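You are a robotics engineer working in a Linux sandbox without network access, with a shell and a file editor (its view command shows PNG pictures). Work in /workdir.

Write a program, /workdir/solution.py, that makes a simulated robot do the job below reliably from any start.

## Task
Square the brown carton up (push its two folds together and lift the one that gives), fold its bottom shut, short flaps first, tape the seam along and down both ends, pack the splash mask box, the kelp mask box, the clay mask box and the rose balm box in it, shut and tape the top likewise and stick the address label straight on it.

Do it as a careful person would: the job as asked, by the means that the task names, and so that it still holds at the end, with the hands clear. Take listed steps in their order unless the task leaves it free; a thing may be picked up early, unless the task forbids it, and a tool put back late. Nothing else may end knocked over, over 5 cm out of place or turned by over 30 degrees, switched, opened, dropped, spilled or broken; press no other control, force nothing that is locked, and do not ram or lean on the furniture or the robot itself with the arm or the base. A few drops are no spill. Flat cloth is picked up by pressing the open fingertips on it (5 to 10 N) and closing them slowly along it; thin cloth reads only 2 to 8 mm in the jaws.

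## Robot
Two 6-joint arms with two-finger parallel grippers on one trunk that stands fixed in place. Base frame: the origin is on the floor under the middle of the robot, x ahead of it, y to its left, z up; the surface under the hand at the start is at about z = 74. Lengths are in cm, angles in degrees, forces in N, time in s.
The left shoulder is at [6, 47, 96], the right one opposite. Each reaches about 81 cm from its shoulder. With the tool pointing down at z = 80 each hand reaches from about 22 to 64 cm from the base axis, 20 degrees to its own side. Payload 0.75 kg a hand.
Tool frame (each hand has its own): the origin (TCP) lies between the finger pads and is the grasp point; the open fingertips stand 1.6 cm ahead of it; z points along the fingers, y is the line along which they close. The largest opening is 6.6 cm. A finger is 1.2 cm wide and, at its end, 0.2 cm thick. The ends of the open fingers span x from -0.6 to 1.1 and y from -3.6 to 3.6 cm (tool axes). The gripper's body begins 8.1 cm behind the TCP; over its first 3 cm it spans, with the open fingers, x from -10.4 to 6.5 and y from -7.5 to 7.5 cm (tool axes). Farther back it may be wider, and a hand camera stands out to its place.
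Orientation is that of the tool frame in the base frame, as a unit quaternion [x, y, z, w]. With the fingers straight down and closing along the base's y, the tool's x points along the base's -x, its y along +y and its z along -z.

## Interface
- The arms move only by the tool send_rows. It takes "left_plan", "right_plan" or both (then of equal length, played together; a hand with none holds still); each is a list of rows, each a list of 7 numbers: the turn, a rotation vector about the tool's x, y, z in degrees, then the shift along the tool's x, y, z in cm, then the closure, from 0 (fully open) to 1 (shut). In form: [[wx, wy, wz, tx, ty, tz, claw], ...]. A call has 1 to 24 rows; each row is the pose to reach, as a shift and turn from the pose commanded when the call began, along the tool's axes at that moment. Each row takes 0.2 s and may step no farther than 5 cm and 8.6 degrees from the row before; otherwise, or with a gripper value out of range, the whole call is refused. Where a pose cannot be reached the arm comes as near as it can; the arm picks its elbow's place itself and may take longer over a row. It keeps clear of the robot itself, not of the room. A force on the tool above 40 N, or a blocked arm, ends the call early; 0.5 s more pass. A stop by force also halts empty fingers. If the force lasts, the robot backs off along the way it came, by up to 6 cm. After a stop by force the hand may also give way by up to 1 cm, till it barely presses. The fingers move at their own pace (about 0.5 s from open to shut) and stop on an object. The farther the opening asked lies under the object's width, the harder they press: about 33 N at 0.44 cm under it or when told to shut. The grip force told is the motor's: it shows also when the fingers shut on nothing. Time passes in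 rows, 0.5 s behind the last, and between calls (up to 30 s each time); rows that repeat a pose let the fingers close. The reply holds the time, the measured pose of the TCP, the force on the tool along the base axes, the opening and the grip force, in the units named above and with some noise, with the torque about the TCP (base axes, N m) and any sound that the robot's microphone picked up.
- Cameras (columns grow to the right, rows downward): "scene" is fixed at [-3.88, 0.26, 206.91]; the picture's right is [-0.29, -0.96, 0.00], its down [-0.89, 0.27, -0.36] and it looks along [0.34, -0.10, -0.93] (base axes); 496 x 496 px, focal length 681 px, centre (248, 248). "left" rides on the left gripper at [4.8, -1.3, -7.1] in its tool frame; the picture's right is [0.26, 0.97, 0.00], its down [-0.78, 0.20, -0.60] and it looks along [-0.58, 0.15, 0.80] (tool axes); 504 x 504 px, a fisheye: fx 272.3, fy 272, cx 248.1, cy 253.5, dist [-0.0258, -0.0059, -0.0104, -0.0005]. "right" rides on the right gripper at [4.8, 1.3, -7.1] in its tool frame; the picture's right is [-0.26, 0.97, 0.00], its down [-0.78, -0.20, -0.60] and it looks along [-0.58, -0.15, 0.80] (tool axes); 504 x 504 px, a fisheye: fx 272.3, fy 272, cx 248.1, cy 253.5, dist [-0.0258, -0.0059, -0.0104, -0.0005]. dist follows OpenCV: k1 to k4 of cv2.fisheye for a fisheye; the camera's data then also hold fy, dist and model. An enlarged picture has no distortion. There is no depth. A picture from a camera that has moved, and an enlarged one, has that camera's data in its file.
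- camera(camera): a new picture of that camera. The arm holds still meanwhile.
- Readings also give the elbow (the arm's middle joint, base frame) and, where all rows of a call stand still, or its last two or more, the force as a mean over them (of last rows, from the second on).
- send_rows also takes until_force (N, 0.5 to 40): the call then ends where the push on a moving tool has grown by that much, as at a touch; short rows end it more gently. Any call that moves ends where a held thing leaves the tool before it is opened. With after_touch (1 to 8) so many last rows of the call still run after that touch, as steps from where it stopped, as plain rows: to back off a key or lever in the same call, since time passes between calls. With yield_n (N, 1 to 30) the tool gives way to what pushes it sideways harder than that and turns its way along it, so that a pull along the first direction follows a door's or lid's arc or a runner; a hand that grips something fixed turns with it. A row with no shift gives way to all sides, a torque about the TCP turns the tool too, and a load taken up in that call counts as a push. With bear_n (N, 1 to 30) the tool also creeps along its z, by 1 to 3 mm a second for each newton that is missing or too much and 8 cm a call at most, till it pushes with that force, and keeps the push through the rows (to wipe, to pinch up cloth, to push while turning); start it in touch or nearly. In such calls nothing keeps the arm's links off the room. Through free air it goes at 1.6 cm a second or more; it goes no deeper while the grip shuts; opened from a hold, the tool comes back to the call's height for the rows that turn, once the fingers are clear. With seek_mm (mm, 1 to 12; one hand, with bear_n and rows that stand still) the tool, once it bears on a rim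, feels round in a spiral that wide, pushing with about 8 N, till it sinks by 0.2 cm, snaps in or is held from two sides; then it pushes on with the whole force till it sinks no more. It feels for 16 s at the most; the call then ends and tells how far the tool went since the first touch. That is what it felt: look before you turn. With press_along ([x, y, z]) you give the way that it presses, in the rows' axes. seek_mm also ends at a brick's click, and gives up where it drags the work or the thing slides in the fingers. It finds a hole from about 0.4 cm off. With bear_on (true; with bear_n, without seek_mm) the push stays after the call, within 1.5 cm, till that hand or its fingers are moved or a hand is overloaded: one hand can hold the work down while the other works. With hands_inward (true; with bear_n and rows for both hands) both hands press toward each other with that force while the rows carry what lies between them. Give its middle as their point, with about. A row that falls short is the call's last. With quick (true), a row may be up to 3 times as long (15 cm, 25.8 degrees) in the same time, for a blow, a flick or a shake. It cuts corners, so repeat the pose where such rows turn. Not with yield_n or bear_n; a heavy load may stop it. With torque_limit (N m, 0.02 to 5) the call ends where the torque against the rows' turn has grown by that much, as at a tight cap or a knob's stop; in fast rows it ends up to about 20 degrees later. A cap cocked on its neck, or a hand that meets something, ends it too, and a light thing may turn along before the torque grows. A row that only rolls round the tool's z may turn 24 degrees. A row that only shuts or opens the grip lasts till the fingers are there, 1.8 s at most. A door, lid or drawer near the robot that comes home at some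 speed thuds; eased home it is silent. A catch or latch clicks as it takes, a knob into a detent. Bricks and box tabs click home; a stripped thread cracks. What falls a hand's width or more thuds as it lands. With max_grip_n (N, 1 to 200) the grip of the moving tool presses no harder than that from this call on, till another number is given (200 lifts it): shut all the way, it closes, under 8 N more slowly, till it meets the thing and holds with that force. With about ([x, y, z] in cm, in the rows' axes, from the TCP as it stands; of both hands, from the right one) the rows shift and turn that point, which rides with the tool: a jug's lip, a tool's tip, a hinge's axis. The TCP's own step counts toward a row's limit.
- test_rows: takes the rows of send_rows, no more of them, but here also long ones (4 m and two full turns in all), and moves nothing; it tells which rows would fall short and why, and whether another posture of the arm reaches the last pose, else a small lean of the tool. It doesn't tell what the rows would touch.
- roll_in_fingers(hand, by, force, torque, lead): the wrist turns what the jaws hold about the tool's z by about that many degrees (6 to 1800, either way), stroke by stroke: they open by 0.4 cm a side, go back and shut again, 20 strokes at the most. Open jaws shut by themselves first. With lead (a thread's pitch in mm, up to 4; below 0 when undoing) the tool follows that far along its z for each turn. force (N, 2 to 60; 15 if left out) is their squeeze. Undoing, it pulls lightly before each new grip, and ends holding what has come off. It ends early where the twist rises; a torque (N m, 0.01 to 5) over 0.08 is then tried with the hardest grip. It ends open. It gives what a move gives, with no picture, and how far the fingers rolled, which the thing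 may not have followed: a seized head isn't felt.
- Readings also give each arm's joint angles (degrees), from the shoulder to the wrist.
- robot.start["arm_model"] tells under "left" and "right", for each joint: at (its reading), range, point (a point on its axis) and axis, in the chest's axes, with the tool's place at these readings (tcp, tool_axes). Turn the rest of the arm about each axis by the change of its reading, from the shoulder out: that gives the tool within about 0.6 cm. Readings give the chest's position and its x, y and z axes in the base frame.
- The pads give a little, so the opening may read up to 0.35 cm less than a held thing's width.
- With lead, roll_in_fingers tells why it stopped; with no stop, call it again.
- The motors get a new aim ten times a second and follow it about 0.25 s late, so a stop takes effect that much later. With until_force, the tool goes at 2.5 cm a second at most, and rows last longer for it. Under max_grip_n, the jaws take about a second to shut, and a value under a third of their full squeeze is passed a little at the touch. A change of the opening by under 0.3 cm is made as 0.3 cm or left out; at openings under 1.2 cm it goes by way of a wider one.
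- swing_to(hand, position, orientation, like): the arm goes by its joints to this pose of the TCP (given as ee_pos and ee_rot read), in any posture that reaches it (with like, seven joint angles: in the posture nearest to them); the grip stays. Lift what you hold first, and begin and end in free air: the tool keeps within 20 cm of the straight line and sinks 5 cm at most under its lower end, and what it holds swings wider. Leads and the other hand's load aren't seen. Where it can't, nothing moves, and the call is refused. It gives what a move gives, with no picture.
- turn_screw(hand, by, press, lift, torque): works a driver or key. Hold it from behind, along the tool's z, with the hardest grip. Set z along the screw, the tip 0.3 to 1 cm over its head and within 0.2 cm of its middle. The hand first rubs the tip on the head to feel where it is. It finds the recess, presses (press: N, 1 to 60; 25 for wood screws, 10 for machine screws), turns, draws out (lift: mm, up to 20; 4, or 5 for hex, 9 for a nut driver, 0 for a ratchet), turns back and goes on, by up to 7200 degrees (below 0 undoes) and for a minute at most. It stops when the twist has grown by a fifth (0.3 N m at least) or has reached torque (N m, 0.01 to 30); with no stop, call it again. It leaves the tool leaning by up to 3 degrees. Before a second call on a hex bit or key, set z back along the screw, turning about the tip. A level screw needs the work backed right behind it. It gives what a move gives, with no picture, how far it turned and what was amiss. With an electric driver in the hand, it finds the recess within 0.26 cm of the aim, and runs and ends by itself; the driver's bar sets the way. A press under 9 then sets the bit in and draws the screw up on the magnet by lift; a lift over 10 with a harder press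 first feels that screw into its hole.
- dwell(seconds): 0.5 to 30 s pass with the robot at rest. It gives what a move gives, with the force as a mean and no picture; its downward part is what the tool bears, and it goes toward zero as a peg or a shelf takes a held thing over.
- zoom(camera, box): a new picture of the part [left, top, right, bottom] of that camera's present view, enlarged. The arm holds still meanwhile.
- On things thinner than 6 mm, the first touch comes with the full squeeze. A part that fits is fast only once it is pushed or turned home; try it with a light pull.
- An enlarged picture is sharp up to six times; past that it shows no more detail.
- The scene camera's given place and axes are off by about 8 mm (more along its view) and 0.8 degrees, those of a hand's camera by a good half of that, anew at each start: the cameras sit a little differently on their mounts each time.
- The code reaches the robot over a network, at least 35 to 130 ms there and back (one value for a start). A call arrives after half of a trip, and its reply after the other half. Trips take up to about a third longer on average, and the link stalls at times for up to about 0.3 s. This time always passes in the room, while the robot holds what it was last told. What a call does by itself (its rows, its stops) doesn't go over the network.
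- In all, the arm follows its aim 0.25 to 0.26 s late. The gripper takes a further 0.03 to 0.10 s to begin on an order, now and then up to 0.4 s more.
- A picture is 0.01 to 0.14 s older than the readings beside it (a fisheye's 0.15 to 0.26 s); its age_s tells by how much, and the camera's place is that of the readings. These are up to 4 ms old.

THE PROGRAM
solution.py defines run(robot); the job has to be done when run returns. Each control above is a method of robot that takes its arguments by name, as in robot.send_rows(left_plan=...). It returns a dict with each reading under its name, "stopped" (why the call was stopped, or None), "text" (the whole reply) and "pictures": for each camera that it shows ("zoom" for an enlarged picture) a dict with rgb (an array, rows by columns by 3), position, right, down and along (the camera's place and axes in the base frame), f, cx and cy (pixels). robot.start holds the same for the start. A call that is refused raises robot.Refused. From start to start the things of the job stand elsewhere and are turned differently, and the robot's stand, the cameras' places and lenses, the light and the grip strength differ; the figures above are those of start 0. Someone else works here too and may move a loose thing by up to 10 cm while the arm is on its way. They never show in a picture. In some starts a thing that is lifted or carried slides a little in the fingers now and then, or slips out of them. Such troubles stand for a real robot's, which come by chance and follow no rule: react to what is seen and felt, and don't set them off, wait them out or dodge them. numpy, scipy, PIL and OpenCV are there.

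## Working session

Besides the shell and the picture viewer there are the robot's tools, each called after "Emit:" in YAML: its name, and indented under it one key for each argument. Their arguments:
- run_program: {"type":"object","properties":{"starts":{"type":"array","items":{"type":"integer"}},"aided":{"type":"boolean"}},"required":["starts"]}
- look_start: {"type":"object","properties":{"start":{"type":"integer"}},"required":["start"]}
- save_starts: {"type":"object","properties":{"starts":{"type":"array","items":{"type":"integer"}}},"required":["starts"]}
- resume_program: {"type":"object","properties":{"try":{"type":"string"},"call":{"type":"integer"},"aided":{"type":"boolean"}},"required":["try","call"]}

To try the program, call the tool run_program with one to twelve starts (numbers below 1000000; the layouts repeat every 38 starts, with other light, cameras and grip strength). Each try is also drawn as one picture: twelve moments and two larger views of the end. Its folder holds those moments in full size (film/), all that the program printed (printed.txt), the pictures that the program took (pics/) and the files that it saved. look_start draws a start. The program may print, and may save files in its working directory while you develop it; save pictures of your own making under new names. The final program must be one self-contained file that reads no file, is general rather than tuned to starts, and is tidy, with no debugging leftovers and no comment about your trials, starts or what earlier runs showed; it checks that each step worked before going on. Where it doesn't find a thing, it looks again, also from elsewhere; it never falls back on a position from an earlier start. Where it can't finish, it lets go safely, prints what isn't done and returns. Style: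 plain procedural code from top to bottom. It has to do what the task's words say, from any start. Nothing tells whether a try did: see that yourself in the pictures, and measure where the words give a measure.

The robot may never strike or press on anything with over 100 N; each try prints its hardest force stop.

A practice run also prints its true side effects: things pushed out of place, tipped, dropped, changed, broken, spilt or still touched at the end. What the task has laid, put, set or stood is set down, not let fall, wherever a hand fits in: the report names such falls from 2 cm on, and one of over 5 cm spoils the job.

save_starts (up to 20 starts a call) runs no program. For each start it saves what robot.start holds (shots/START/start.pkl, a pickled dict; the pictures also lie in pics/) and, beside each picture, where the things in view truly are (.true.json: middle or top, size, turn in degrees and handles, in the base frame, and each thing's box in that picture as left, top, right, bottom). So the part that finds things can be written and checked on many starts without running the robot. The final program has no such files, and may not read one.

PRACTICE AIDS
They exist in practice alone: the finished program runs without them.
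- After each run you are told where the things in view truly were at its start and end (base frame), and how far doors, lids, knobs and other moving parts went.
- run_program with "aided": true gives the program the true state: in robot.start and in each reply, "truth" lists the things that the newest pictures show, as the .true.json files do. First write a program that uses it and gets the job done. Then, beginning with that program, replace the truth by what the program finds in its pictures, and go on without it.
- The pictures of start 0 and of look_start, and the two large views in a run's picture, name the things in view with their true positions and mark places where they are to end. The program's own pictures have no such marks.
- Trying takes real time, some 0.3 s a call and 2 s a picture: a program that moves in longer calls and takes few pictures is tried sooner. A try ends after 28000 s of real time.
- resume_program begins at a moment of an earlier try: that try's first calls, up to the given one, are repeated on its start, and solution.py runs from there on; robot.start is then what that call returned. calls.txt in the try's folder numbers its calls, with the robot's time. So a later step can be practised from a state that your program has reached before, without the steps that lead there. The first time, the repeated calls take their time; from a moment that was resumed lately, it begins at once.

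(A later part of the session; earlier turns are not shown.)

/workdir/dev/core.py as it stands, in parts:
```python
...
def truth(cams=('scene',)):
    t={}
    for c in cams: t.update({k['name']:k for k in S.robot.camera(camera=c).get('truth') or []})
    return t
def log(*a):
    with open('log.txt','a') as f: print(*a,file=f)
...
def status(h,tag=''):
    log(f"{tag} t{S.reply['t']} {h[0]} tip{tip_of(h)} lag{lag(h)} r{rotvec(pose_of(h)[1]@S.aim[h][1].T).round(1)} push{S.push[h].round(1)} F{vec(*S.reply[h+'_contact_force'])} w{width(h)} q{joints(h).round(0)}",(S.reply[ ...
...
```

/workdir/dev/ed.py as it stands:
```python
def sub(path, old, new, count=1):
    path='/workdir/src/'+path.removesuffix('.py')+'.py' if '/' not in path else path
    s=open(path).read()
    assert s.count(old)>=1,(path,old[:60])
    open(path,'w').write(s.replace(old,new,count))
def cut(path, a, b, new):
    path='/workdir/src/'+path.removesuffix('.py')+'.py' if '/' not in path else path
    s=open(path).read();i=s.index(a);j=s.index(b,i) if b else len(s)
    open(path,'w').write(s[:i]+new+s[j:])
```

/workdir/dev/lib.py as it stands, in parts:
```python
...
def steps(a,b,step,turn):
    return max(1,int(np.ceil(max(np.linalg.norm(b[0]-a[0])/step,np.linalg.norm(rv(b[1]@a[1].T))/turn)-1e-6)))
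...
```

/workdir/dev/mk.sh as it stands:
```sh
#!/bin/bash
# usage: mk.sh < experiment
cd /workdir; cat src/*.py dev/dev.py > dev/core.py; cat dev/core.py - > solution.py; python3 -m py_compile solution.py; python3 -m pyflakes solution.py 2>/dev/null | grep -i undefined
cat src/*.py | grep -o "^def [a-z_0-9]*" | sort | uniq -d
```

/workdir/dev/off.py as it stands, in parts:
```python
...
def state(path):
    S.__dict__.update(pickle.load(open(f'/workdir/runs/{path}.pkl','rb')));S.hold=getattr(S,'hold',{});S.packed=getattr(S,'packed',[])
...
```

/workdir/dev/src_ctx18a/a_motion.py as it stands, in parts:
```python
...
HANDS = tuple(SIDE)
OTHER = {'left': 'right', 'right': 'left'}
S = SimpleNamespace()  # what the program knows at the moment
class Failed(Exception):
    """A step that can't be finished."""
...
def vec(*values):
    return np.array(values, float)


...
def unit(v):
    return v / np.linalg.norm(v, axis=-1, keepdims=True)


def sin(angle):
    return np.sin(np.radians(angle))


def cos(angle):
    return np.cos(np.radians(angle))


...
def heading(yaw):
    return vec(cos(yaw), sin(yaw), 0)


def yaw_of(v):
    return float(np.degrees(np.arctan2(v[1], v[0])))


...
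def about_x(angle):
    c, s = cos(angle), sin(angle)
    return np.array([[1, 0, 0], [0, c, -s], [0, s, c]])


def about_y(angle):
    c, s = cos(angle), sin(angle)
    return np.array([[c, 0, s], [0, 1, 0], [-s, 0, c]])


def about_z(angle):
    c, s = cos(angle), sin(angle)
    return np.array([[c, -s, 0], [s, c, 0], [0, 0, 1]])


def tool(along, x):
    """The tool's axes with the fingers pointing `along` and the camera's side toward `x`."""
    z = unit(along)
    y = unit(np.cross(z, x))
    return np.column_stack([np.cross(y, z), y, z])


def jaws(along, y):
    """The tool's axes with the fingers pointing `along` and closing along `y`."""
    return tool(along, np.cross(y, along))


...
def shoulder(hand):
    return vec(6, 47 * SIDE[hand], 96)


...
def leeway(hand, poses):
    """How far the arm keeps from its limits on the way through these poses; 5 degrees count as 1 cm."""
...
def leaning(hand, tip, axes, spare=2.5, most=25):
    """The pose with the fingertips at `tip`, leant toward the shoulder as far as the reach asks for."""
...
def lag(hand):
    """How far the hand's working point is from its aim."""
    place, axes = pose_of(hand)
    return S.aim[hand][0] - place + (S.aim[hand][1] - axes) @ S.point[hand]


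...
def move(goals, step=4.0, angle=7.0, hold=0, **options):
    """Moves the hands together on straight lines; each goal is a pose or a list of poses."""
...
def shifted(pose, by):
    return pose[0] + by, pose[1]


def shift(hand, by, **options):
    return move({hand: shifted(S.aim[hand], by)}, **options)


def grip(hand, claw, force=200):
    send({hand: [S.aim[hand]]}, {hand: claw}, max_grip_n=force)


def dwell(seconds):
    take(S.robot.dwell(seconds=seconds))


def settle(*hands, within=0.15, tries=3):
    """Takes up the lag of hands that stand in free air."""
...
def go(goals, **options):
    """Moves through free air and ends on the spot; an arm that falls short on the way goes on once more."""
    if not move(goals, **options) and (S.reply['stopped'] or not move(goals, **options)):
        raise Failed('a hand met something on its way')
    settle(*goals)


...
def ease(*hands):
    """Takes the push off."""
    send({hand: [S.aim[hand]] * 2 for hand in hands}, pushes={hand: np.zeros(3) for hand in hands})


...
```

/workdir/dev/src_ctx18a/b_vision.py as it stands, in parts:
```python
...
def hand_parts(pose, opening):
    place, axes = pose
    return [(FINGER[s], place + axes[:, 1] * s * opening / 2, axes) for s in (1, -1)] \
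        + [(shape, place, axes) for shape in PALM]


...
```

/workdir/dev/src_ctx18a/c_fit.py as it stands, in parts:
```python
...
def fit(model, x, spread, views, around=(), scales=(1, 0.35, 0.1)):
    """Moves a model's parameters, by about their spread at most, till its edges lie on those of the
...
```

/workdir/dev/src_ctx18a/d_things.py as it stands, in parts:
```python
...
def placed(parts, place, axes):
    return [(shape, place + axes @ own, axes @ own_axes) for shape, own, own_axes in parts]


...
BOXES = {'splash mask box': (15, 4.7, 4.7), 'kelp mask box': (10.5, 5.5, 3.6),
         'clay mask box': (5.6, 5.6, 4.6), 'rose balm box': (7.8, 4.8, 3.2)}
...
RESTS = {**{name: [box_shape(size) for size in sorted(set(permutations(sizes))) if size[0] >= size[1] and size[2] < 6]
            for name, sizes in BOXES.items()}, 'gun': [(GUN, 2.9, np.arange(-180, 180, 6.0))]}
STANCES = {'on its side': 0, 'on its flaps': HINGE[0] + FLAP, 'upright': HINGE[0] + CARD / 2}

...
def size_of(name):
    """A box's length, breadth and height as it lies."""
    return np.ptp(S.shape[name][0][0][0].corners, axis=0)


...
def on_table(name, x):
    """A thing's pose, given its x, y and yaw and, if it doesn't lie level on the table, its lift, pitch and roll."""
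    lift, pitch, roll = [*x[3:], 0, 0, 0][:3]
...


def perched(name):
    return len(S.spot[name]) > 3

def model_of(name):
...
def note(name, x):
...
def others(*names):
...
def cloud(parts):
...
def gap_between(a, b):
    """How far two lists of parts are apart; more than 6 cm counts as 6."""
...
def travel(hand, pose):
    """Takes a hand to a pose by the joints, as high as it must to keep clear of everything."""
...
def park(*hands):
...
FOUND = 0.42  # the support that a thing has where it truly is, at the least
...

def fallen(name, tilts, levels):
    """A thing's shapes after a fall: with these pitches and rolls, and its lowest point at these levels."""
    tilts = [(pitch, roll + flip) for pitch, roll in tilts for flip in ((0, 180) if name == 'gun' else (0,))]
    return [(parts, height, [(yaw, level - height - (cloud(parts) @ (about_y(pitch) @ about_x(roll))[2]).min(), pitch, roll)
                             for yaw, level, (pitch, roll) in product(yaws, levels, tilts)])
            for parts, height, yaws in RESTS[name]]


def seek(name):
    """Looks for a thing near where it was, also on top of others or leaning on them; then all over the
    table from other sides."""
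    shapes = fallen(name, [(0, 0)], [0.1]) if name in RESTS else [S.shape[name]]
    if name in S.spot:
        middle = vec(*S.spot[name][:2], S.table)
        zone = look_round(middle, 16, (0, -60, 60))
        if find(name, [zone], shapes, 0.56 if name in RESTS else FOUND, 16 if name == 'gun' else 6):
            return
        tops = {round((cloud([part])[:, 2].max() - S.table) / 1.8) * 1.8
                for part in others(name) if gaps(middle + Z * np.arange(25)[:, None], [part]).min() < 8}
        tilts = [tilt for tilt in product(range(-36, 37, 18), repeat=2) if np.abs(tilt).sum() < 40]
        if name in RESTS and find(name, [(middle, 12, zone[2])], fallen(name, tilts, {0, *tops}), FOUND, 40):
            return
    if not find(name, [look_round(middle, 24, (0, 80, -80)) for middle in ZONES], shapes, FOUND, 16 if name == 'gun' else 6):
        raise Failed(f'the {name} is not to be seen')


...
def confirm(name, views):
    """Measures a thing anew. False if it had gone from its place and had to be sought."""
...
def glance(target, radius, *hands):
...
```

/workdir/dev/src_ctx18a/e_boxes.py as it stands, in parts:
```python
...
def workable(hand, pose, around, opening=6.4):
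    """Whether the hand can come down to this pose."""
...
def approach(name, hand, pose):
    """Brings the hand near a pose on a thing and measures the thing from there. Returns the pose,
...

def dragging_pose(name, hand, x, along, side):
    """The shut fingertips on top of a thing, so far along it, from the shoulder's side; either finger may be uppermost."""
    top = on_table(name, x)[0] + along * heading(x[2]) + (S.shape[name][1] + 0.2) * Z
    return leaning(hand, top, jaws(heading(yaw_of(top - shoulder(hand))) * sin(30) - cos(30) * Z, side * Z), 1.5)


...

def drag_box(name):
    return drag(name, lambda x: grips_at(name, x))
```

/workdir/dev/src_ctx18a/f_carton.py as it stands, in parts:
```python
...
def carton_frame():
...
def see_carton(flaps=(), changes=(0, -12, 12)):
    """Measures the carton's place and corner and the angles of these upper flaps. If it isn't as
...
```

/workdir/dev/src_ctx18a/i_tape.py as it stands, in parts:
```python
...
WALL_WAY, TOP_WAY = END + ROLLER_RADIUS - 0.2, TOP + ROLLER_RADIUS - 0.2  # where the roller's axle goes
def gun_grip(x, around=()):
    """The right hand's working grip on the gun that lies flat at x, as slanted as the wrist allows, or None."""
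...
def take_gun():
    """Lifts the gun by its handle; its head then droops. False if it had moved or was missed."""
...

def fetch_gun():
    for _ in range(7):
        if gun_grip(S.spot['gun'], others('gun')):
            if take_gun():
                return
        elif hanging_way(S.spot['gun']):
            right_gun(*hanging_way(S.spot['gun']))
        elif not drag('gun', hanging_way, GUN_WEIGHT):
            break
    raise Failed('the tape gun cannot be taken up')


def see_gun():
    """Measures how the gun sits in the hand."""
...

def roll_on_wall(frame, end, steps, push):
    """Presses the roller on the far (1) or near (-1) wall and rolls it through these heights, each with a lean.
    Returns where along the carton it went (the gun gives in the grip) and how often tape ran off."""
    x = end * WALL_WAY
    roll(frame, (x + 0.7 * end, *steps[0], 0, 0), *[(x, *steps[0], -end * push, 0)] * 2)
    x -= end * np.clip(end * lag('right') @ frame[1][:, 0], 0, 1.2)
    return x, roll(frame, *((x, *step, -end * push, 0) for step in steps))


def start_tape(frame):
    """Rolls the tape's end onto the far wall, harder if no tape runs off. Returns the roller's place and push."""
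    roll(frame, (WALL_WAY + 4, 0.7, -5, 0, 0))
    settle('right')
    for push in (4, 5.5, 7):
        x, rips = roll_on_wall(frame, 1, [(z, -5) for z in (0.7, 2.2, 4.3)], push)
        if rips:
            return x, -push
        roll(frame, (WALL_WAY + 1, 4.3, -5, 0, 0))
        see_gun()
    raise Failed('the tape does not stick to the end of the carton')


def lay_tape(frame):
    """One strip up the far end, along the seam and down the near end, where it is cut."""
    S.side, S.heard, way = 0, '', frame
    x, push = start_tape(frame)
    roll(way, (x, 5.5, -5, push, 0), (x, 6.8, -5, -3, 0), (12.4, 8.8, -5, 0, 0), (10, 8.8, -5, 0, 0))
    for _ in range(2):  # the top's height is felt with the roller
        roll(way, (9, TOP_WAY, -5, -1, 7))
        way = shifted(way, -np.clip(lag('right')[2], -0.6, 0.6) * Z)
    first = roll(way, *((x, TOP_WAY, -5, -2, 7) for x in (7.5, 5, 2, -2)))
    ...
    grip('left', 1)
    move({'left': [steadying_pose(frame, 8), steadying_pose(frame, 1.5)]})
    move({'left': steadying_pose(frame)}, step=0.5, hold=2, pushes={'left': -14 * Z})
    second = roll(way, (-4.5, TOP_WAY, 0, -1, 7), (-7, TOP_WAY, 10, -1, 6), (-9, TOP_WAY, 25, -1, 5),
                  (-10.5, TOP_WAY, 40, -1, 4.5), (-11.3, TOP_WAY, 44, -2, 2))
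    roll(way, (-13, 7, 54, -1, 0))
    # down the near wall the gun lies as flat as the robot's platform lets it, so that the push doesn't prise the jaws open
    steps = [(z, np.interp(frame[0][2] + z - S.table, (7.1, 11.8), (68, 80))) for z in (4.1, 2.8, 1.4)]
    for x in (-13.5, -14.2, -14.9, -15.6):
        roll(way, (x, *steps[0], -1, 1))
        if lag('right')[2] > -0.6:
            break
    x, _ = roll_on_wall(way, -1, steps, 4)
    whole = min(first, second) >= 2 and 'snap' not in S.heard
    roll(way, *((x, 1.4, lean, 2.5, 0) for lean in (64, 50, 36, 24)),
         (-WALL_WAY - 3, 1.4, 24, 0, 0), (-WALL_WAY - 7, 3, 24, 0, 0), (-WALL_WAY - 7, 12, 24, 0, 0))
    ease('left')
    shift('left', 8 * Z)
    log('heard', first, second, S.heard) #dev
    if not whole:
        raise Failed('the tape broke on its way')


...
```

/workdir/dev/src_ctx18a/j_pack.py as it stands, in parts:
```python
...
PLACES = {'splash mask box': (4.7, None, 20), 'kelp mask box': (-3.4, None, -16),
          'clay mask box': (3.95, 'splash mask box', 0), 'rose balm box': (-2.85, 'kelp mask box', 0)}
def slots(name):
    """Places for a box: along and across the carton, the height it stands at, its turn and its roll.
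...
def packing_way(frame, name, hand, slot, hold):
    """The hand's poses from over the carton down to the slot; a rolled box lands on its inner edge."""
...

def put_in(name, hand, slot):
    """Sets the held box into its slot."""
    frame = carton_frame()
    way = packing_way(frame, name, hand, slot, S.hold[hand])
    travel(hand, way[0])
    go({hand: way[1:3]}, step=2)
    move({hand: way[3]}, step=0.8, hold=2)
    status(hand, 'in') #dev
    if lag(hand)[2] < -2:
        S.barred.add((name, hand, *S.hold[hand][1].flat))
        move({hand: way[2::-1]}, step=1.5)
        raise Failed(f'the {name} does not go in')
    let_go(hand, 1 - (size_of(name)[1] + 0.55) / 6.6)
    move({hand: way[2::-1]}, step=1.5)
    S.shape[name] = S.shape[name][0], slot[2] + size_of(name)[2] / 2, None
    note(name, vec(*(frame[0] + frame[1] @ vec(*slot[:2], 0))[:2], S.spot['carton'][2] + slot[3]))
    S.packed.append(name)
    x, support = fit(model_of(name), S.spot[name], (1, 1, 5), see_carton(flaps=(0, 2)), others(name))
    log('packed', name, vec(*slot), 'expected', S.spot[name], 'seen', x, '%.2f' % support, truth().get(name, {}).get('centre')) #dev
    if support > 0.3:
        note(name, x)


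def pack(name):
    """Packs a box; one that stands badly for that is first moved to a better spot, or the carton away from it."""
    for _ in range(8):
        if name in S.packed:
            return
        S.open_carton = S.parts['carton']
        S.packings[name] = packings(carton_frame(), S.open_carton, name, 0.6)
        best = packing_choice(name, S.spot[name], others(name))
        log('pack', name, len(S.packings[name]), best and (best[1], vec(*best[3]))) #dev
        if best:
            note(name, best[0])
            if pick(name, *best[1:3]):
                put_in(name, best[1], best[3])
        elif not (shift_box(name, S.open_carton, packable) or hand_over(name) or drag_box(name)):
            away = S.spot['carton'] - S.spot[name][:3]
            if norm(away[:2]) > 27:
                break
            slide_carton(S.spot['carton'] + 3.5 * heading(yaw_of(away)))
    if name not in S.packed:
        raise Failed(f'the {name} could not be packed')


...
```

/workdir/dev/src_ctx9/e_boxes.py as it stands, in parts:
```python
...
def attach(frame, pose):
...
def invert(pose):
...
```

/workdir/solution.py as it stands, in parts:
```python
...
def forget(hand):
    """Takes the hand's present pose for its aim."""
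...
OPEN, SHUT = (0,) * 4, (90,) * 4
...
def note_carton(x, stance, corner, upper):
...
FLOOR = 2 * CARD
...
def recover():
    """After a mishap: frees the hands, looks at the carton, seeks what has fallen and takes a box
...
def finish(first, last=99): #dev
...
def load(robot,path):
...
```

```bash
cd /workdir; python3 - <<'E'
exec(open('dev/ed.py').read())
# --- tape
cut('i_tape.py','def roll_on_wall','def lay_tape','''def roll_on_wall(frame, end, steps, push):
    """Presses the roller on the far (1) or near (-1) wall and rolls it through these heights, each with a lean.
    Returns where along the carton it went, as the gun gives in the grip."""
    x = end * WALL_WAY
    roll(frame, (x + 0.7 * end, *steps[0], 0, 0), *[(x, *steps[0], -end * push, 0)] * 2)
    x -= end * np.clip(end * lag('right') @ frame[1][:, 0], 0, 1.2)
    roll(frame, *((x, *step, -end * push, 0) for step in steps))
    return x


def start_tape(frame):
    """Rolls the tape's end onto the far wall, harder if too little tape runs off. Returns the roller's place and push."""
    roll(frame, (WALL_WAY + 4, 0.3, -5, 0, 0))
    settle('right')
    for push in (5.5, 6.5, 7.5):
        x = roll_on_wall(frame, 1, [(z, -5) for z in (0.3, 2.2, 4.3)], push)
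        if S.heard.count('rip') >= 2:
            return x, -push
        roll(frame, (WALL_WAY + 1, 4.3, -5, 0, 0))
        see_gun()
    raise Failed('the tape does not stick to the end of the carton')


''')
sub('i_tape.py','for x in (-13.5, -14.2, -14.9, -15.6):','for x in (-13.9, -14.6, -15.3, -16):')
sub('i_tape.py',"x, _ = roll_on_wall(way, -1, steps, 4)","x = roll_on_wall(way, -1, steps[:2], 4)")
sub('i_tape.py',"    roll(way, *((x, 1.4, lean, 2.5, 0) for lean in (64, 50, 36, 24)),","    roll(way, (x, *steps[2], 4, 0), *((x, 1.4, lean, 2.5, 0) for lean in (64, 50, 36, 24)),")
sub('i_tape.py','''        if gun_grip(S.spot['gun'], others('gun')):
            if take_gun():''','''        if abs(on_table('gun', S.spot['gun'])[1][2, 2]) < 0.5:
            if not topple('gun'):
                break
        elif gun_grip(S.spot['gun'], others('gun')):
            if take_gun():''')
sub('i_tape.py','def fetch_gun():\n    for _ in range(7):','def fetch_gun():\n    """Takes the gun up; one that has fallen badly is first laid flat, drawn nearer or brought home."""\n    for _ in range(9):')
# --- rests
cut('d_things.py','def fallen','def seek','''def fallen(name, tilts, levels):
    """A thing's shapes after a fall: with these pitches and rolls, and its lowest point at these levels."""
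    tilts = [vec(*tilt) + rest for tilt in tilts for rest in (GUN_RESTS if name == 'gun' else [0])]
    return [(parts, height, [(yaw, level - height - (cloud(parts) @ (about_y(pitch) @ about_x(roll))[2]).min(), pitch, roll)
                             for yaw, level, (pitch, roll) in product(yaws, levels, tilts)])
            for parts, height, yaws in RESTS[name]]


''')
sub('d_things.py',"STANCES = {","GUN_RESTS = [(0, 0), (0, 180), (-6.4, 90), (-22, -90)]  # its pitch and roll on either face and on either edge\nSTANCES = {")
sub('d_things.py',"shapes = fallen(name, [(0, 0)], [0.1]) if name in RESTS else [S.shape[name]]\n","shapes, count = fallen(name, [(0, 0)], [0.1]) if name in RESTS else [S.shape[name]], 24 if name == 'gun' else 6\n")
sub('d_things.py',"0.56 if name in RESTS else FOUND, 16 if name == 'gun' else 6)","0.56 if name in RESTS else FOUND, count)")
sub('d_things.py',"shapes, FOUND, 16 if name == 'gun' else 6)","shapes, FOUND, count)")
# --- drag / topple
cut('e_boxes.py','def dragging_pose','def drag_box','''def touching(hand, spot, side):
    """The shut fingertips on a spot, from the shoulder's side; either finger may be uppermost."""
    return leaning(hand, spot + 0.2 * Z, jaws(heading(yaw_of(spot - shoulder(hand))) * sin(30) - cos(30) * Z, side * Z), 1.5)


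def stroke(name, hand, way, weight):
    """Presses the shut fingertips on a thing and draws them from the way's first pose to its last.
    False if the thing had moved."""
    park(OTHER[hand])
    grip(hand, 0)
    pose, down = approach(name, hand, way[0]), -(3 + 2.5 * weight) * Z
    if not pose:
        return False
    grip(hand, 1)
    go({hand: shifted(pose, 1.2 * Z)})
    move({hand: pose}, step=0.5, hold=2, pushes={hand: down})
    status(hand, 'touching') #dev
    move({hand: way[-1]}, step=1, hold=1, pushes={hand: down + 1.5 * weight * unit(way[-1][0] - way[0][0])})
    status(hand, 'stroked') #dev
    ease(hand)
    shift(hand, 7 * Z)
    grip(hand, 0)
    return True


def topple(name):
    """Tries to tip over a thing that has come to stand on its narrow side. False if there is no way."""
    x, around, points = S.spot[name], others(name), cloud(S.parts[name])
    top = vec(*x[:2], points[:, 2].max())
    height, first = top[2] - S.table, heading(x[2] + 90) * (-1 if perched(name) and x[5] < 0 else 1)
    for least, fall, hand, side in product((0.5, -1.5), (first, -first), HANDS, (1, -1)):
        way = [touching(hand, top + distance * fall, side) for distance in (0.7, 0.7 + 0.7 * height)]
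        swept = [part for share in (0.5, 0.85) for part in placed(S.parts[name], share * height * fall, np.eye(3))]
        if all(workable(hand, pose, around, 0) for pose in way) and gap_between(swept, around) > least \\
                and (top + height * fall)[0] > S.near + 1:
            log('topple', name, hand, x, fall) #dev
            if stroke(name, hand, way, 1):
                S.spot[name] = vec(*(top + 0.7 * height * fall)[:2], x[2])
                seek(name)
            return True
    return False


def drag(name, grips, weight=0):
    """Tries to draw a thing that can't be picked up to where there are grips on it. False if there is no way."""
    start, around = S.spot[name], others(name)
    ends = (size_of(name)[0] / 2 - 1.8) * vec(0, 1, -1) if name in BOXES else [0]
    yaws = sorted(range(40, 321, 20), key=lambda yaw: abs(yaw - 180))
    for (along, side), distance, yaw, hand in product(product(ends, (1, -1)), (5, 8, 11, 15, 20, 26), yaws, HANDS):
        spots = [np.r_[start[:3] + distance * share * heading(yaw), start[3:]] for share in np.linspace(0, 1, 5)]
        way = [touching(hand, on_table(name, x)[0] + along * heading(x[2]) + S.shape[name][1] * Z, side) for x in spots[::2]]
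        if all(workable(hand, pose, around, 0) for pose in way) \\
                and all(gap_between([part for x in spots[1:] for part in model_of(name)(x)], parts)
                        > min(0.8, gap_between(S.parts[name], parts)) for own, parts in S.parts.items() if own != name) \\
                and spots[-1][0] > S.near + 2 and all(grips(x) for x in spots[3:]):
            log('drag', name, hand, start, spots[-1]) #dev
            if stroke(name, hand, way, weight):
                note(name, spots[-1])
                confirm(name, glance(on_table(name, spots[-1])[0], 18, hand))
            return True
    return False


''')
# --- packing
sub('j_pack.py','''    S.packed.append(name)
    x, support = fit(model_of(name), S.spot[name], (1, 1, 5), see_carton(flaps=(0, 2)), others(name))
    log('packed', name, vec(*slot), 'expected', S.spot[name], 'seen', x, '%.2f' % support, truth().get(name, {}).get('centre')) #dev
    if support > 0.3:
        note(name, x)
''','''    S.packed.append(name)
    for _ in range(2):
        x, support = fit(model_of(name), S.spot[name], (1, 1, 5), see_carton(flaps=(0, 2)), others(name))
        log('packed', name, vec(*slot), 'expected', S.spot[name], 'seen', x, '%.2f' % support, truth().get(name, {}).get('centre')) #dev
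        if support > 0.3:
            note(name, x)
        if PLACES[name][0] < 0 or not nudge(name, slot):
            break
''')
sub('j_pack.py','def put_in(','''def nudge(name, slot):
    """Pushes a box that has landed too far inward to its side, so that the next one has room. False if it lies well."""
    frame, half = carton_frame(), size_of(name)[0 if slot[3] else 1] / 2
    u, n, _ = attach(invert(frame), on_table(name, S.spot[name]))[0]
    if S.row * (slot[1] - n) < 0.45:
        return False
    ways, shell = [], S.parts['carton'][:8]
    for hand, yaw, tilt in product(HANDS, range(0, 360, 90), (0, 8, -8, 16, -16)):
        axes = frame[1] @ about_y(tilt) @ about_z(yaw) @ tool(-Z, X)
        start, end = (vec(u, at - S.row * (half + (0.8 if yaw % 180 else 0.3)), slot[2] + 2.2 - STANCES['upright'])
                      for at in (n - 1.2 * S.row, slot[1] + 0.2 * S.row))
        way = [leaning(hand, frame[0] + frame[1] @ spot, axes, 1) for spot in (start + (15.5 - slot[2]) * Z, start, end)]
        room = min(leeway(hand, way), gap_between([part for pose in way for part in hand_parts(pose, 0)], shell))
        ways.append((min(room, 0.6) - abs(tilt) / 100, hand, way))
    room, hand, way = max(ways, key=lambda option: option[0])
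    log('nudge', name, hand, '%.2f %.2f' % (room, S.row * (slot[1] - n))) #dev
    if room < -0.6:
        return False
    park(OTHER[hand])
    grip(hand, 1)
    travel(hand, way[0])
    go({hand: way[1]}, step=2)
    move({hand: way[2]}, step=0.5, hold=2)
    status(hand, 'nudged') #dev
    move({hand: way[1::-1]}, step=1.5)
    grip(hand, 0)
    return True


def put_in(''')
sub('j_pack.py','''        S.open_carton = S.parts['carton']
''','''        if size_of(name)[2] > BOXES[name][2] and tries < 5 and topple(name):
            continue
        S.open_carton = S.parts['carton']
''')
sub('j_pack.py','''    for _ in range(8):
        if name in S.packed''','''    for tries in range(10):
        if name in S.packed''')
E
cat src/g_flaps.py | sed -n 1,82p; sed -n 1,35p src/f_carton.py
```

```text
# ---------------------------------------------------------------- folding flaps

SPIN = vec(0, 0, -9)  # how spreading its long flaps turns the carton
SPREAD = {'on its flaps': (-40, 3), 'upright': (-72, 30)}  # how far and for how many seconds


def flap_pose(frame, hand, k, angle, radius, off, tilt, flare=0, back=0):
    """The fingertips `off` outside flap k, which stands at that angle, and `back` toward the hand's
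    end of the carton; the hand leans by `tilt` toward that end and by `flare` toward its side."""
    s, inward = SIDE[hand], heading(90 + 90 * k)
    crease = HINGE[k % 2] * Z - inward * ((BREADTH, LENGTH)[k % 2] + CARD) / 2
    tip = crease + radius * (cos(angle) * Z + sin(angle) * inward) + off * (sin(angle) * Z - cos(angle) * inward)
    axes = turn(-s * flare * X) @ tool(s * sin(tilt) * X - cos(tilt) * Z, X if k == 3 else -X)
    return leaning(hand, frame[0] + frame[1] @ (tip - s * back * X), frame[1] @ axes)


def spreading_way(frame, hand):
    last = SPREAD[S.stance][0]
    arc = [(a, 6, -0.55 - max(0, 0.7 + a / 35)) for a in np.linspace(0, last, 2 - int(last / 6))]
    return [flap_pose(frame, hand, 1 + SIDE[hand], a, radius, off, 33, max(0, -a - 40) / 2, max(-0.3 + a / 12, -1.8))
            for a, radius, off in [(0, 11, -2.4), (0, 6, -2.4)] + arc]


def short_way(frame, hand):
    arc = [(a, np.interp(a, (40, 110), (5.7, 4.7)), 0.9) for a in np.linspace(0, 148, 17)]
    return [flap_pose(frame, hand, 2 + SIDE[hand], *spot, 10) for spot in [(0, 11, 3), (0, 5.7, 2.5)] + arc]


def long_way(frame, hand):
    first, lean = min(S.upper[1 + SIDE[hand]], 30), (36, 14) if hand == 'left' else (15, 27)
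    arc = [(a, np.interp(a, (50, 90), (5.7, 5)), 0.45) for a in np.linspace(first, 98, 17)]
    return [flap_pose(frame, hand, 1 + SIDE[hand], *spot, *lean) for spot in [(first, 11, 3), (first, 5.7, 2)] + arc]


def aside(hand, pose):
    return shifted(pose, 7 * unit((shoulder(hand) - pose[0]) * vec(1, 1, 0)) + Z)


def bend(ways, most, seconds):
    """Bends two opposite flaps at once, holds them so that the creases set, and lets them go."""
    for hand in HANDS:
        grip(hand, 1)
        travel(hand, aside(hand, ways[hand][0]))
    go({hand: way[:2] for hand, way in ways.items()}, step=2.5)
    done = work({hand: way[2:] + way[-1:] for hand, way in ways.items()}, most, snags=3)
    status('left', 'bent'); status('right'); tell() #dev
    for left in range(seconds * done, 0, -30):
        dwell(min(left, 30))
    ease(*HANDS)
    move({hand: (way[-3:1:-2] if done else []) + [way[0], aside(hand, way[0])] for hand, way in ways.items()}, step=2.5)


def crease(flaps, way, spot, most, seconds, rest, enough):
    """Bends a pair of flaps till they rest at about that angle, `enough` at the least. Where the
    arms don't reach them, the carton is first slid to the spot."""
    for tries in range(4):
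        if all((S.upper[k] - enough) * rest > 0 for k in flaps):
            return
        if tries < 3:
            log('crease', way.__name__, ['%.1f' % leeway(hand, way(carton_frame(), hand)) for hand in HANDS]) #dev
            if min(leeway(hand, way(carton_frame(), hand)) for hand in HANDS) < 0.3:
                slide_carton(spot)
            bend({hand: way(carton_frame(), hand) for hand in HANDS}, most, seconds)
            note_carton(S.spot['carton'], S.stance, S.corner, [rest if k in flaps else S.upper[k] for k in range(4)])
            see_carton(flaps=range(4))
    raise Failed('the flaps do not stay bent')


def spread_flaps(spot):
    """Bends the long flaps outward, so that a hand fits between them."""
    last, seconds = SPREAD[S.stance]
    crease((0, 2), spreading_way, spot - SPIN, 14, seconds, 0.55 * last, 0.6 * last + 13)


def fold_flaps(spot):
    """Folds the short flaps in, then the long ones over them."""
    if min(S.upper[1], S.upper[3]) < 76 and not S.packed:
        spread_flaps(spot)
    crease((1, 3), short_way, spot, 12, 60 if S.packed else 30, 88, 76)
    crease((0, 2), long_way, spot, 14, 30, 53, 40)


# ---------------------------------------------------------------- watching the carton

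def carton_frame():
    return on_table('carton', S.spot['carton'])


def watch():
    """Pictures of the carton from the scene camera and from both hands."""
    middle = cloud(S.parts['carton']).mean(0)
    for hand in HANDS:
        travel(hand, watching(hand, middle, min(30, norm((shoulder(hand) - middle)[:2]) - 17), 26))
        grip(hand, 0)
    return glance(middle, 24, *HANDS)


def carton_model(x):
    """The carton's parts, given its x, y, yaw and corner and the angles of its upper flaps."""
    return placed(carton_shape(S.stance, x[3], x[4:]), *on_table('carton', x[:3]))


def fit_carton(x, flaps, views):
    """Fits the carton's body, then each of these upper flaps from all angles, then the whole."""
    x, around = np.array(x), others('carton', 'others')
    firm = [i for i in range(12) if i - 4 not in flaps]
    x[:4] = fit(lambda y: [carton_model(np.r_[y, x[4:]])[i] for i in firm], x[:4], (1.2, 1.2, 4, 3), views, around)[0]
    body = [carton_model(x)[i] for i in firm]
    for k in flaps:
        tries = [fit(lambda y: carton_model(np.r_[x[:4], [y[0]] * 4])[4 + k:5 + k], [angle], [5], views, body, (1, 0.3))
                 for angle in [x[4 + k], *range(-60, 110, 12)]]
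        x[4 + k] = max(tries, key=lambda t: t[1] - abs(t[0][0] - x[4 + k]) / 600)[0][0]
    return fit(carton_model, x, (0.3, 0.3, 1, 1) + (1.5 if flaps else 0.01,) * 4, views, around, (1, 0.3))
```

```bash
cd /workdir; python3 - <<'E'
exec(open('dev/ed.py').read())
cut('j_pack.py',"    S.shape[name] = S.shape[name][0], slot[2]","def pack(name)",'''    S.shape[name] = S.shape[name][0], slot[2] + size_of(name)[2] / 2, None
    S.packed.append(name)
    see_packed(name, slot)
    if PLACES[name][0] > 0 and nudge(name, slot):
        see_packed(name, slot)


''')
sub('j_pack.py','def nudge(name, slot):','''def see_packed(name, slot):
    """Measures the carton and how a box has come to lie in its slot."""
    note(name, vec(*attach(carton_frame(), (vec(*slot[:2], 0), np.eye(3)))[0][:2], S.spot['carton'][2] + slot[3]))
    x, support = fit(model_of(name), S.spot[name], (1, 1, 5), see_carton(flaps=(0, 2)), others(name))
    log('packed', name, vec(*slot), 'expected', S.spot[name], 'seen', x, '%.2f' % support, truth().get(name, {}).get('centre')) #dev
    if support > 0.3:
        note(name, x)


def nudge(name, slot):''')
sub('j_pack.py',"""    frame = carton_frame()
    way = packing_way(frame, name, hand, slot, S.hold[hand])
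""","""    way = packing_way(carton_frame(), name, hand, slot, S.hold[hand])
""")
sub('j_pack.py',"""    ways, shell = [], S.parts['carton'][:8]
""","""    ways, shell, level = [], S.parts['carton'][:8], slot[2] + size_of(name)[2] - 1.3
""")
sub('j_pack.py',"(half + (0.8 if yaw % 180 else 0.3)), slot[2] + 2.2 - STANCES['upright'])","(half + (1 if yaw % 180 else 0.75)), level - STANCES['upright'])")
sub('j_pack.py',"slot[1] + 0.2 * S.row))","slot[1] + 0.3 * S.row))")
sub('j_pack.py',"(start + (15.5 - slot[2]) * Z, start, end)","(start + (19 - level) * Z, start, end)")
sub('j_pack.py',"size_of(name)[2] > BOXES[name][2] and","size_of(name)[2] > BOXES[name][2] + 0.1 and")
sub('e_boxes.py',"""    x, around, points = S.spot[name], others(name), cloud(S.parts[name])
    top = vec(*x[:2], points[:, 2].max())
""","""    x, around = S.spot[name], others(name)
    top = vec(*x[:2], cloud(S.parts[name][:1])[:, 2].max())
""")
sub('g_flaps.py',"""    for left in range(seconds * done, 0, -30):
        dwell(min(left, 30))
""","""    if done:
        dwell(seconds)
""")
sub('g_flaps.py',"60 if S.packed else 30","30")
E
cat > /tmp/t1.py <<'E'
exec(open('/workdir/dev/off.py').read())
log=print
class Stop(Exception): pass
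def park(*a): raise Stop
for run in (114,138,139,140,141,143,144,145,146):
    for name,slotk in (('splash mask box',0),('clay mask box',0)):
        state(f'130_start{run}/s6')
        for n in BOXES: S.parts[n]=[]
        slot=slots(name)[0]
        f=carton_frame();p=f[0]+f[1]@vec(0,slot[1]-S.row*0.8,0);S.spot[name]=vec(*p[:2],S.spot['carton'][2]+slot[3])
        try: print(run,S.row,S.upper and np.round(S.upper),nudge(name,slot))
        except Stop: pass
E
python3 /tmp/t1.py; dev/at.sh 130_start135; grep -n "TROUBLE\|^find\|^== " runs/130_start135/log.txt | tail -14 | cut -c1-150;  dev/at.sh 130_start137;  dev/at.sh 130_start117; grep -n "TROUBLE\|^find kelp\|^pack\|missed\|^== " runs/130_start137/log.txt | cut -c1-120 | head -40
```

```text
nudge splash mask box left -0.01 0.80
nudge clay mask box left 0.60 0.80
nudge splash mask box left -0.01 0.80
nudge clay mask box left 0.60 0.80
nudge splash mask box left 0.04 0.80
nudge clay mask box left 0.60 0.80
nudge splash mask box left 0.02 0.80
nudge clay mask box left 0.60 0.80
nudge splash mask box left -0.04 0.80
nudge clay mask box left 0.60 0.80
nudge splash mask box left 0.09 0.80
nudge clay mask box left 0.60 0.80
nudge splash mask box left 0.01 0.80
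nudge clay mask box left 0.60 0.80
nudge splash mask box left 0.01 0.80
nudge clay mask box left 0.60 0.80
nudge splash mask box left 0.00 0.80
nudge clay mask box left 0.60 0.80
s0 201.3 call 111
s1 206.3 call 112
s2 521.0 call 353
s3 754.6 call 488
18:== 2 square the carton up 206.3 cpu 56
68:== 3 fold its bottom shut 521.0 cpu 65
92:== 4 tape the bottom 754.6 cpu 70
123:TROUBLE the tape broke on its way 933.0
153:TROUBLE the tape broke on its way 1131.8
157:TROUBLE the gun slipped out of the fingers 1163.1
162:find gun None 0.56 next ['0.27'] cpu 101
163:find gun None 0.42 next ['0.29'] cpu 156
164:find gun None 0.42 next ['0.35'] cpu 215
165:TROUBLE the gun is not to be seen 1321.3
170:find gun None 0.56 next ['0.24'] cpu 239
171:find gun None 0.42 next ['0.29'] cpu 296
172:find gun None 0.42 next ['0.32'] cpu 354
173:TROUBLE the gun is not to be seen 1502.9
s0 201.7 call 111
s1 206.9 call 112
s2 442.3 call 290
s3 683.9 call 427
s4 867.1 call 572
s5 989.6 call 654
s6 1321.9 call 879
s0 192.3 call 111
s1 199.1 call 112
s2 452.0 call 313
s3 678.0 call 451
s4 864.6 call 620
s5 978.5 call 703
1:== 0 find the things 0.0 cpu 0
6:find kelp mask box [ 58.74   9.2  170.42] 0.69 next ['0.35'] cpu 42
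16:== 1 plan the room 201.7 cpu 52
18:== 2 square the carton up 206.9 cpu 56
26:missed t258.1 l tip[59.15  9.   76.99] lag[-0.37  0.15 -0.98] r[-0.1 -0.8 -0.1] push[0. 0. 0.] F[-1.6  1.2  0.7] w6.5
62:== 3 fold its bottom shut 442.3 cpu 62
86:== 4 tape the bottom 683.9 cpu 71
113:== 5 turn the carton over 867.1 cpu 81
131:== 6 pack the boxes 989.6 cpu 93
145:pack splash mask box 24 ('right', array([ 0.  ,  4.7 ,  0.74,  0.  , 20.  ]))
150:packed splash mask box [ 0.    4.7   0.74  0.   20.  ] expected [ 38.76   2.25 -25.16] seen [ 39.08   2.54 -24.47] 0
151:pack kelp mask box 25 ('left', array([  0.  ,  -3.4 ,   0.74,   0.  , -16.  ]))
153:missed t1161.6 l tip[51.14 31.34 77.31] lag[-0.13  1.1  -1.3 ] r[-1.2 -1.2 -0.8] push[0. 0. 0.] F[-2.3 -4.  14.8] w6
154:pack kelp mask box 25 ('left', array([  0.  ,  -3.4 ,   0.74,   0.  , -16.  ]))
155:find kelp mask box [50.74 30.2   5.06 -0.06 -0.35 -0.71] 0.74 next ['0.40'] cpu 100
157:pack kelp mask box 30 ('left', array([  0.  ,  -3.4 ,   0.74,   0.  , -16.  ]))
162:packed kelp mask box [  0.    -3.4    0.74   0.   -16.  ] expected [ 35.37  -5.02 -25.14] seen [ 35.61  -4.65 -26.55
163:pack clay mask box 32 ('left', array([ 0.  ,  3.95,  5.44, 90.  ,  0.  ]))
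168:packed clay mask box [ 0.    3.95  5.44 90.    0.  ] expected [38.49  1.65 64.87] seen [38.58  1.73 65.48] 0.69 [37.
169:pack rose balm box 29 ('left', array([ 0.  , -2.85,  6.24, 90.  ,  0.  ]))
174:packed rose balm box [ 0.   -2.85  6.24 90.    0.  ] expected [35.61 -4.53 64.83] seen [35.79 -4.73 65.87] 0.67 [35.
175:== 7 fold the top shut 1321.9 cpu 104
212:TROUBLE the flaps do not stay bent 1552.3
247:TROUBLE the flaps do not stay bent 1706.9
296:TROUBLE the flaps do not stay bent 2009.5
331:TROUBLE the flaps do not stay bent 2165.0
```

```bash
cd /workdir; awk '$2>1158 && $2<1172' runs/130_start135/calls.txt | cut -c1-100; echo; awk '$2>1160 && $2<1170' runs/130_start137/calls.txt | cut -c1-100; echo; grep -n "^pack\|^== 6" runs/130_start117/log.txt | cut -c1-60 | head -4; sed -n 1,51p dev/dev.py | cut -c1-220 | grep -n "def load" -A8; grep -n "^shift\|^confirm\|^packed\|^see\|^in t" runs/130_start137/log.txt | sed -n '/^1[3-5][0-9]:/p' | cut -c1-120
```

```text
815 1160.5 s send_rows
816 1161.7 s send_rows
817 1163.1 s send_rows
818 1164.7 s dwell
819 1165.8 s send_rows
820 1167.3 s send_rows
821 1168.2 s send_rows
822 1169.0 s send_rows
823 1169.9 s send_rows
824 1171.3 s send_rows

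759 1160.2 s send_rows
760 1161.6 s send_rows
761 1162.5 s send_rows
762 1163.7 s send_rows
763 1165.0 s send_rows
764 1165.9 s send_rows
765 1166.7 s send_rows
766 1167.9 s dwell
767 1168.0 s zoom
768 1168.2 s camera

136:== 6 pack the boxes 978.5 cpu 95
150:pack splash mask box 24 ('left', array([ 0.  ,  4.7 ,  0
155:packed splash mask box [ 0.    4.7   0.74  0.   20.  ] e
156:pack kelp mask box 9 ('left', array([  0.  ,  -3.4 ,   0
8:def load(robot,path):
9-    S.__dict__.update(pickle.load(open('/workdir/runs/'+path+'.pkl','rb')));S.robot=robot;S.reply=robot.start
10-    S.borrowed=getattr(S,"borrowed",False);S.barred=getattr(S,'barred',set());S.taped=getattr(S,'taped',set());S.nudge=getattr(S,'nudge',0);S.peeled=getattr(S,'peeled',False)
11-    S.point=getattr(S,'point',{h:TIP for h in HANDS})
12-    if 'left_ee_pos' not in S.reply: dwell(.5)
13-def slim(v):
14-    return SimpleNamespace(**{k:x for k,x in v.__dict__.items() if k not in ('tone','depth')})
15-def truth(cams=('scene',)):
16-    t={}
137:see 1026.5 [ 36.86  -2.04 -18.08] corner 92.1 [-0. -0. -0.  0.] 0.59
143:see 1099.3 [ 36.76  -2.   -25.16] corner 91.5 [-42.   0. -42.   0.] 0.60
146:confirm 1109.2 splash True [ 29.98 -41.93  88.92] d [-0.02  0.11 -0.  ] 0.59
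147:in t1131.6 r tip[38.41  1.27 79.33] lag[-0.17 -0.13 -0.37] r[ 0.2 -0.3 -0.2] push[0. 0. 0.] F[-1.4 -3.4 -0.3] w4.65 
148:see 1146.5 [ 36.81  -1.94 -25.14] corner 91.5 [-41.   0. -42.   0.] 0.60
150:packed splash mask box [ 0.    4.7   0.74  0.   20.  ] expected [ 38.76   2.25 -25.16] seen [ 39.08   2.54 -24.47] 0
152:confirm 1158.1 kelp m True [ 51.01  32.44 181.41] d [0.01 0.48 1.5 ] 0.58
156:confirm 1194.3 kelp m False [50.74 30.2   5.06] d [  -0.27   -2.24 -176.35] 0.30
158:confirm 1203.7 kelp m True [50.74 30.23  5.03] d [ 0.    0.03 -0.03] 0.66
159:in t1223.3 l tip[36.08 -4.16 79.02] lag[-0.3   0.03 -0.29] r[ 0.1 -0.6  0.2] push[0. 0. 0.] F[-1.1  3.6 -1.2] w3.47 
```

```bash
cd /workdir; dev/mk.sh <<'E'
def run(robot):
    t=robot.start['t']
    if abs(t-1163.1)<0.3:
        load(robot,'130_start135/s3')
        for h in HANDS: forget(h)
        S.taped.add(S.stance);S.borrowed=True;del S.parts['gun'];note_carton(S.taping,S.stance,90,SHUT);S.claw={'left':0,'right':1}
        recover();finish(4)
    elif abs(t-1165.0)<0.3:
        load(robot,'130_start137/s5')
        for h in HANDS: forget(h)
        note_carton(vec(36.81,-1.94,-25.14),'upright',91.5,(-41,0,-42,0));n='splash mask box';S.packed=[n]
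        S.shape[n]=S.shape[n][0],FLOOR+2.35,None;note(n,vec(39.08,2.54,-24.47));S.claw={'left':0,'right':0}
        finish(6)
    else:
        load(robot,'130_start117/s5');finish(6)
E
python3 -c "import ast;ast.parse(open('/workdir/solution.py').read())"
```

```text
(no output)
```

Emit:
resume_program:
  try: "130_start135"
  call: 817
  aided: true

```text
start 135: the program ran to its end; ended at 2900 s after 1059 calls; force stops 0; side effects: none; picture: runs/131_start135/film.png
truly, at the start (base frame, cm): splash mask box middle [51.5, -0.8, 76.3], turned 157.0 degrees; brown carton inside top [46.2, -18.3, 81.8], turned -90.0 degrees; kelp mask box middle [53.0, 17.3, 75.8], turned 62.0 degrees; clay mask box middle [40.4, 19.2, 76.3], turned 176.0 degrees; rose balm box middle [37.8, 8.5, 75.6], turned 62.0 degrees; address label middle [62.7, 12.8, 81.5], turned -90.0 degrees; brown carton left bottom flap middle [42.2, -14.7, 74.8], turned to 0.0 degrees (shut 90.0, open 0.0); brown carton front bottom flap middle [41.8, -18.3, 74.2], turned to 0.0 degrees (shut 90.0, open 0.0); brown carton left wall middle [51.2, -14.7, 74.8], turned to 2.0 degrees (shut 90.0, open 0.0); brown carton back bottom flap middle [41.8, -33.2, 75.1], turned to 0.0 degrees (shut 90.0, open 0.0); brown carton back wall middle [51.2, -33.2, 75.1], turned to 178.0 degrees (shut 90.0, open 0.0); brown carton left top flap middle [60.2, -14.7, 74.8], turned to 0.0 degrees (shut 90.0, open 0.0); brown carton front top flap middle [60.6, -18.3, 74.2], turned to 0.0 degrees (shut 90.0, open 0.0); brown carton back top flap middle [60.6, -33.2, 75.1], turned to 0.0 degrees (shut 90.0, open 0.0); small pink bowl middle [43.2, 36.7, 75.8], turned -90.0 degrees
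truly, at the end (base frame, cm): brown carton middle [37.5, -22.8, 79.7], turned 149.0 degrees; brown carton inside top [41.5, -16.2, 74.8], turned 149.0 degrees; address label middle [43.1, -13.5, 85.5], turned -120.0 degrees; kelp oil vial middle [39.7, 44.2, 76.8], turned -90.0 degrees; pink massage stone middle [53.2, 41.8, 78.5], turned -90.0 degrees; small pink bowl middle [43.2, 36.7, 75.8], turned -90.0 degrees; white clay brush middle [59.5, 41.7, 81.0], turned -90.0 degrees; bamboo tray middle [52.7, 60.2, 75.5], turned -90.0 degrees; red tape gun middle [53.8, -59.1, 76.9], turned 10.0 degrees; jade face roller middle [65.1, 41.8, 80.8], turned -90.0 degrees; drying stand middle [58.7, 41.7, 75.5], turned -90.0 degrees; brown carton front top flap middle [39.5, -19.5, 85.3], turned to 90.0 degrees (shut 90.0, open 0.0)
truly, parts that move: brown carton left bottom flap turns from 90 (shut) to 0 (open) degrees: 0 at the start, 0 to 144.6 on the way, 89.7 at the end; brown carton front bottom flap turns from 90 (shut) to 0 (open) degrees: 0 at the start, -34 to 90.4 on the way, 90 at the end; brown carton left wall turns from 90 (shut) to 0 (open) degrees: 2 at the start, 2 to 135 on the way, 89.8 at the end; brown carton back bottom flap turns from 90 (shut) to 0 (open) degrees: 0 at the start, -43.9 to 90.4 on the way, 90 at the end; brown carton back wall turns from 90 (shut) to 0 (open) degrees: 178 at the start, 45 to 178 on the way, 90.2 at the end; brown carton left top flap turns from 90 (shut) to 0 (open) degrees: 0 at the start, 0 to 135.3 on the way, 90 at the end; brown carton front top flap turns from 90 (shut) to 0 (open) degrees: 0 at the start, -71.7 to 90.3 on the way, 90 at the end; brown carton back top flap turns from 90 (shut) to 0 (open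) degrees: 0 at the start, -70.7 to 90.3 on the way, 90.3 at the end
SAVED s4 1465.5
SAVED s5 1587.2
Trouble: the kelp mask box is not to be seen.
Trouble: the kelp mask box does not lie flat on the table.
SAVED s6 2169.7
SAVED s7 2326.2
Trouble: the tape broke on its way.
SAVED s8 2746.6
SAVED s9 2892.4
The carton is packed, taped and labelled.
```

Emit:
resume_program:
  try: "130_start137"
  call: 763
  aided: true

```text
start 137: the program ran to its end; ended at 2179 s after 611 calls; force stops 26, the hardest at 51 N; side effects: none; picture: runs/132_start137/film.png
truly, at the start (base frame, cm): brown carton middle [44.6, -10.0, 74.2], turned -74.0 degrees; splash mask box middle [38.5, 11.1, 76.3], turned 171.0 degrees; brown carton inside top [39.9, -11.4, 81.8], turned -74.0 degrees; kelp mask box middle [58.2, 8.7, 75.8], turned -11.0 degrees; clay mask box middle [47.6, 22.2, 76.3], turned -22.0 degrees; rose balm box middle [35.9, 26.1, 75.6], turned 24.0 degrees; address label middle [63.8, 22.4, 81.5], turned -101.0 degrees; brown carton left bottom flap middle [35.0, -9.2, 74.8], turned to 0.0 degrees (shut 90.0, open 0.0); brown carton front bottom flap middle [35.6, -12.6, 74.2], turned to 0.0 degrees (shut 90.0, open 0.0); brown carton left wall middle [43.7, -6.6, 74.8], turned to 2.0 degrees (shut 90.0, open 0.0); brown carton back bottom flap middle [39.9, -27.0, 75.1], turned to 0.0 degrees (shut 90.0, open 0.0); brown carton back wall middle [48.9, -24.4, 75.1], turned to 178.0 degrees (shut 90.0, open 0.0); brown carton left top flap middle [52.3, -4.1, 74.8], turned to 0.0 degrees (shut 90.0, open 0.0); brown carton front top flap middle [53.7, -7.4, 74.2], turned to 0.0 degrees (shut 90.0, open 0.0); small pink bowl middle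 [38.2, 46.7, 75.8], turned -90.0 degrees; brown carton back top flap middle [57.9, -21.8, 75.1], turned to 0.0 degrees (shut 90.0, open 0.0)
truly, at the end (base frame, cm): brown carton middle [50.5, 19.9, 78.6], turned 170.0 degrees; brown carton inside top [48.3, 25.3, 85.6], turned 170.0 degrees; address label middle [63.8, 22.4, 81.5], turned -101.0 degrees; pink massage stone middle [48.2, 51.8, 78.5], turned -90.0 degrees; white clay brush middle [54.5, 51.7, 81.0], turned -90.0 degrees; small pink bowl middle [38.2, 46.7, 75.8], turned -90.0 degrees; brown carton back bottom flap middle [46.8, 26.3, 89.1], turned to 89.5 degrees (shut 90.0, open 0.0); drying stand middle [53.7, 51.7, 75.5], turned -90.0 degrees; brown carton back wall middle [44.2, 21.0, 92.6], turned to 90.7 degrees (shut 90.0, open 0.0); red tape gun middle [51.4, -46.8, 76.9], turned 22.0 degrees; brown carton right wall middle [37.3, 22.3, 81.1], turned to 89.3 degrees (shut 90.0, open 0.0)
truly, parts that move: brown carton left bottom flap turns from 90 (shut) to 0 (open) degrees: 0 at the start, -1.4 to 150.3 on the way, 89.7 at the end; brown carton front bottom flap turns from 90 (shut) to 0 (open) degrees: 0 at the start, -39.4 to 90.4 on the way, 90 at the end; brown carton left wall turns from 90 (shut) to 0 (open) degrees: 2 at the start, 2 to 135 on the way, 89.3 at the end; brown carton back bottom flap turns from 90 (shut) to 0 (open) degrees: 0 at the start, -46.9 to 90.5 on the way, 89.5 at the end; brown carton back wall turns from 90 (shut) to 0 (open) degrees: 178 at the start, 45 to 178 on the way, 90.7 at the end; brown carton left top flap turns from 90 (shut) to 0 (open) degrees: 0 at the start, 0 to 135.3 on the way, 80.5 at the end; brown carton front top flap turns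 from 90 (shut) to 0 (open) degrees: 0 at the start, -71.7 to 37.1 on the way, 5.5 at the end; brown carton back top flap turns from 90 (shut) to 0 (open) degrees: 0 at the start, -72.9 to 19.4 on the way, 4.5 at the end
SAVED s6 1329.6
Trouble: the flaps do not stay bent.
Trouble: the flaps do not stay bent.
Trouble: the carton can not be slid to where the arms reach it.
Trouble: the carton does not look as it should.
Not done: fold the top shut, tape the top, stick the label on.
```

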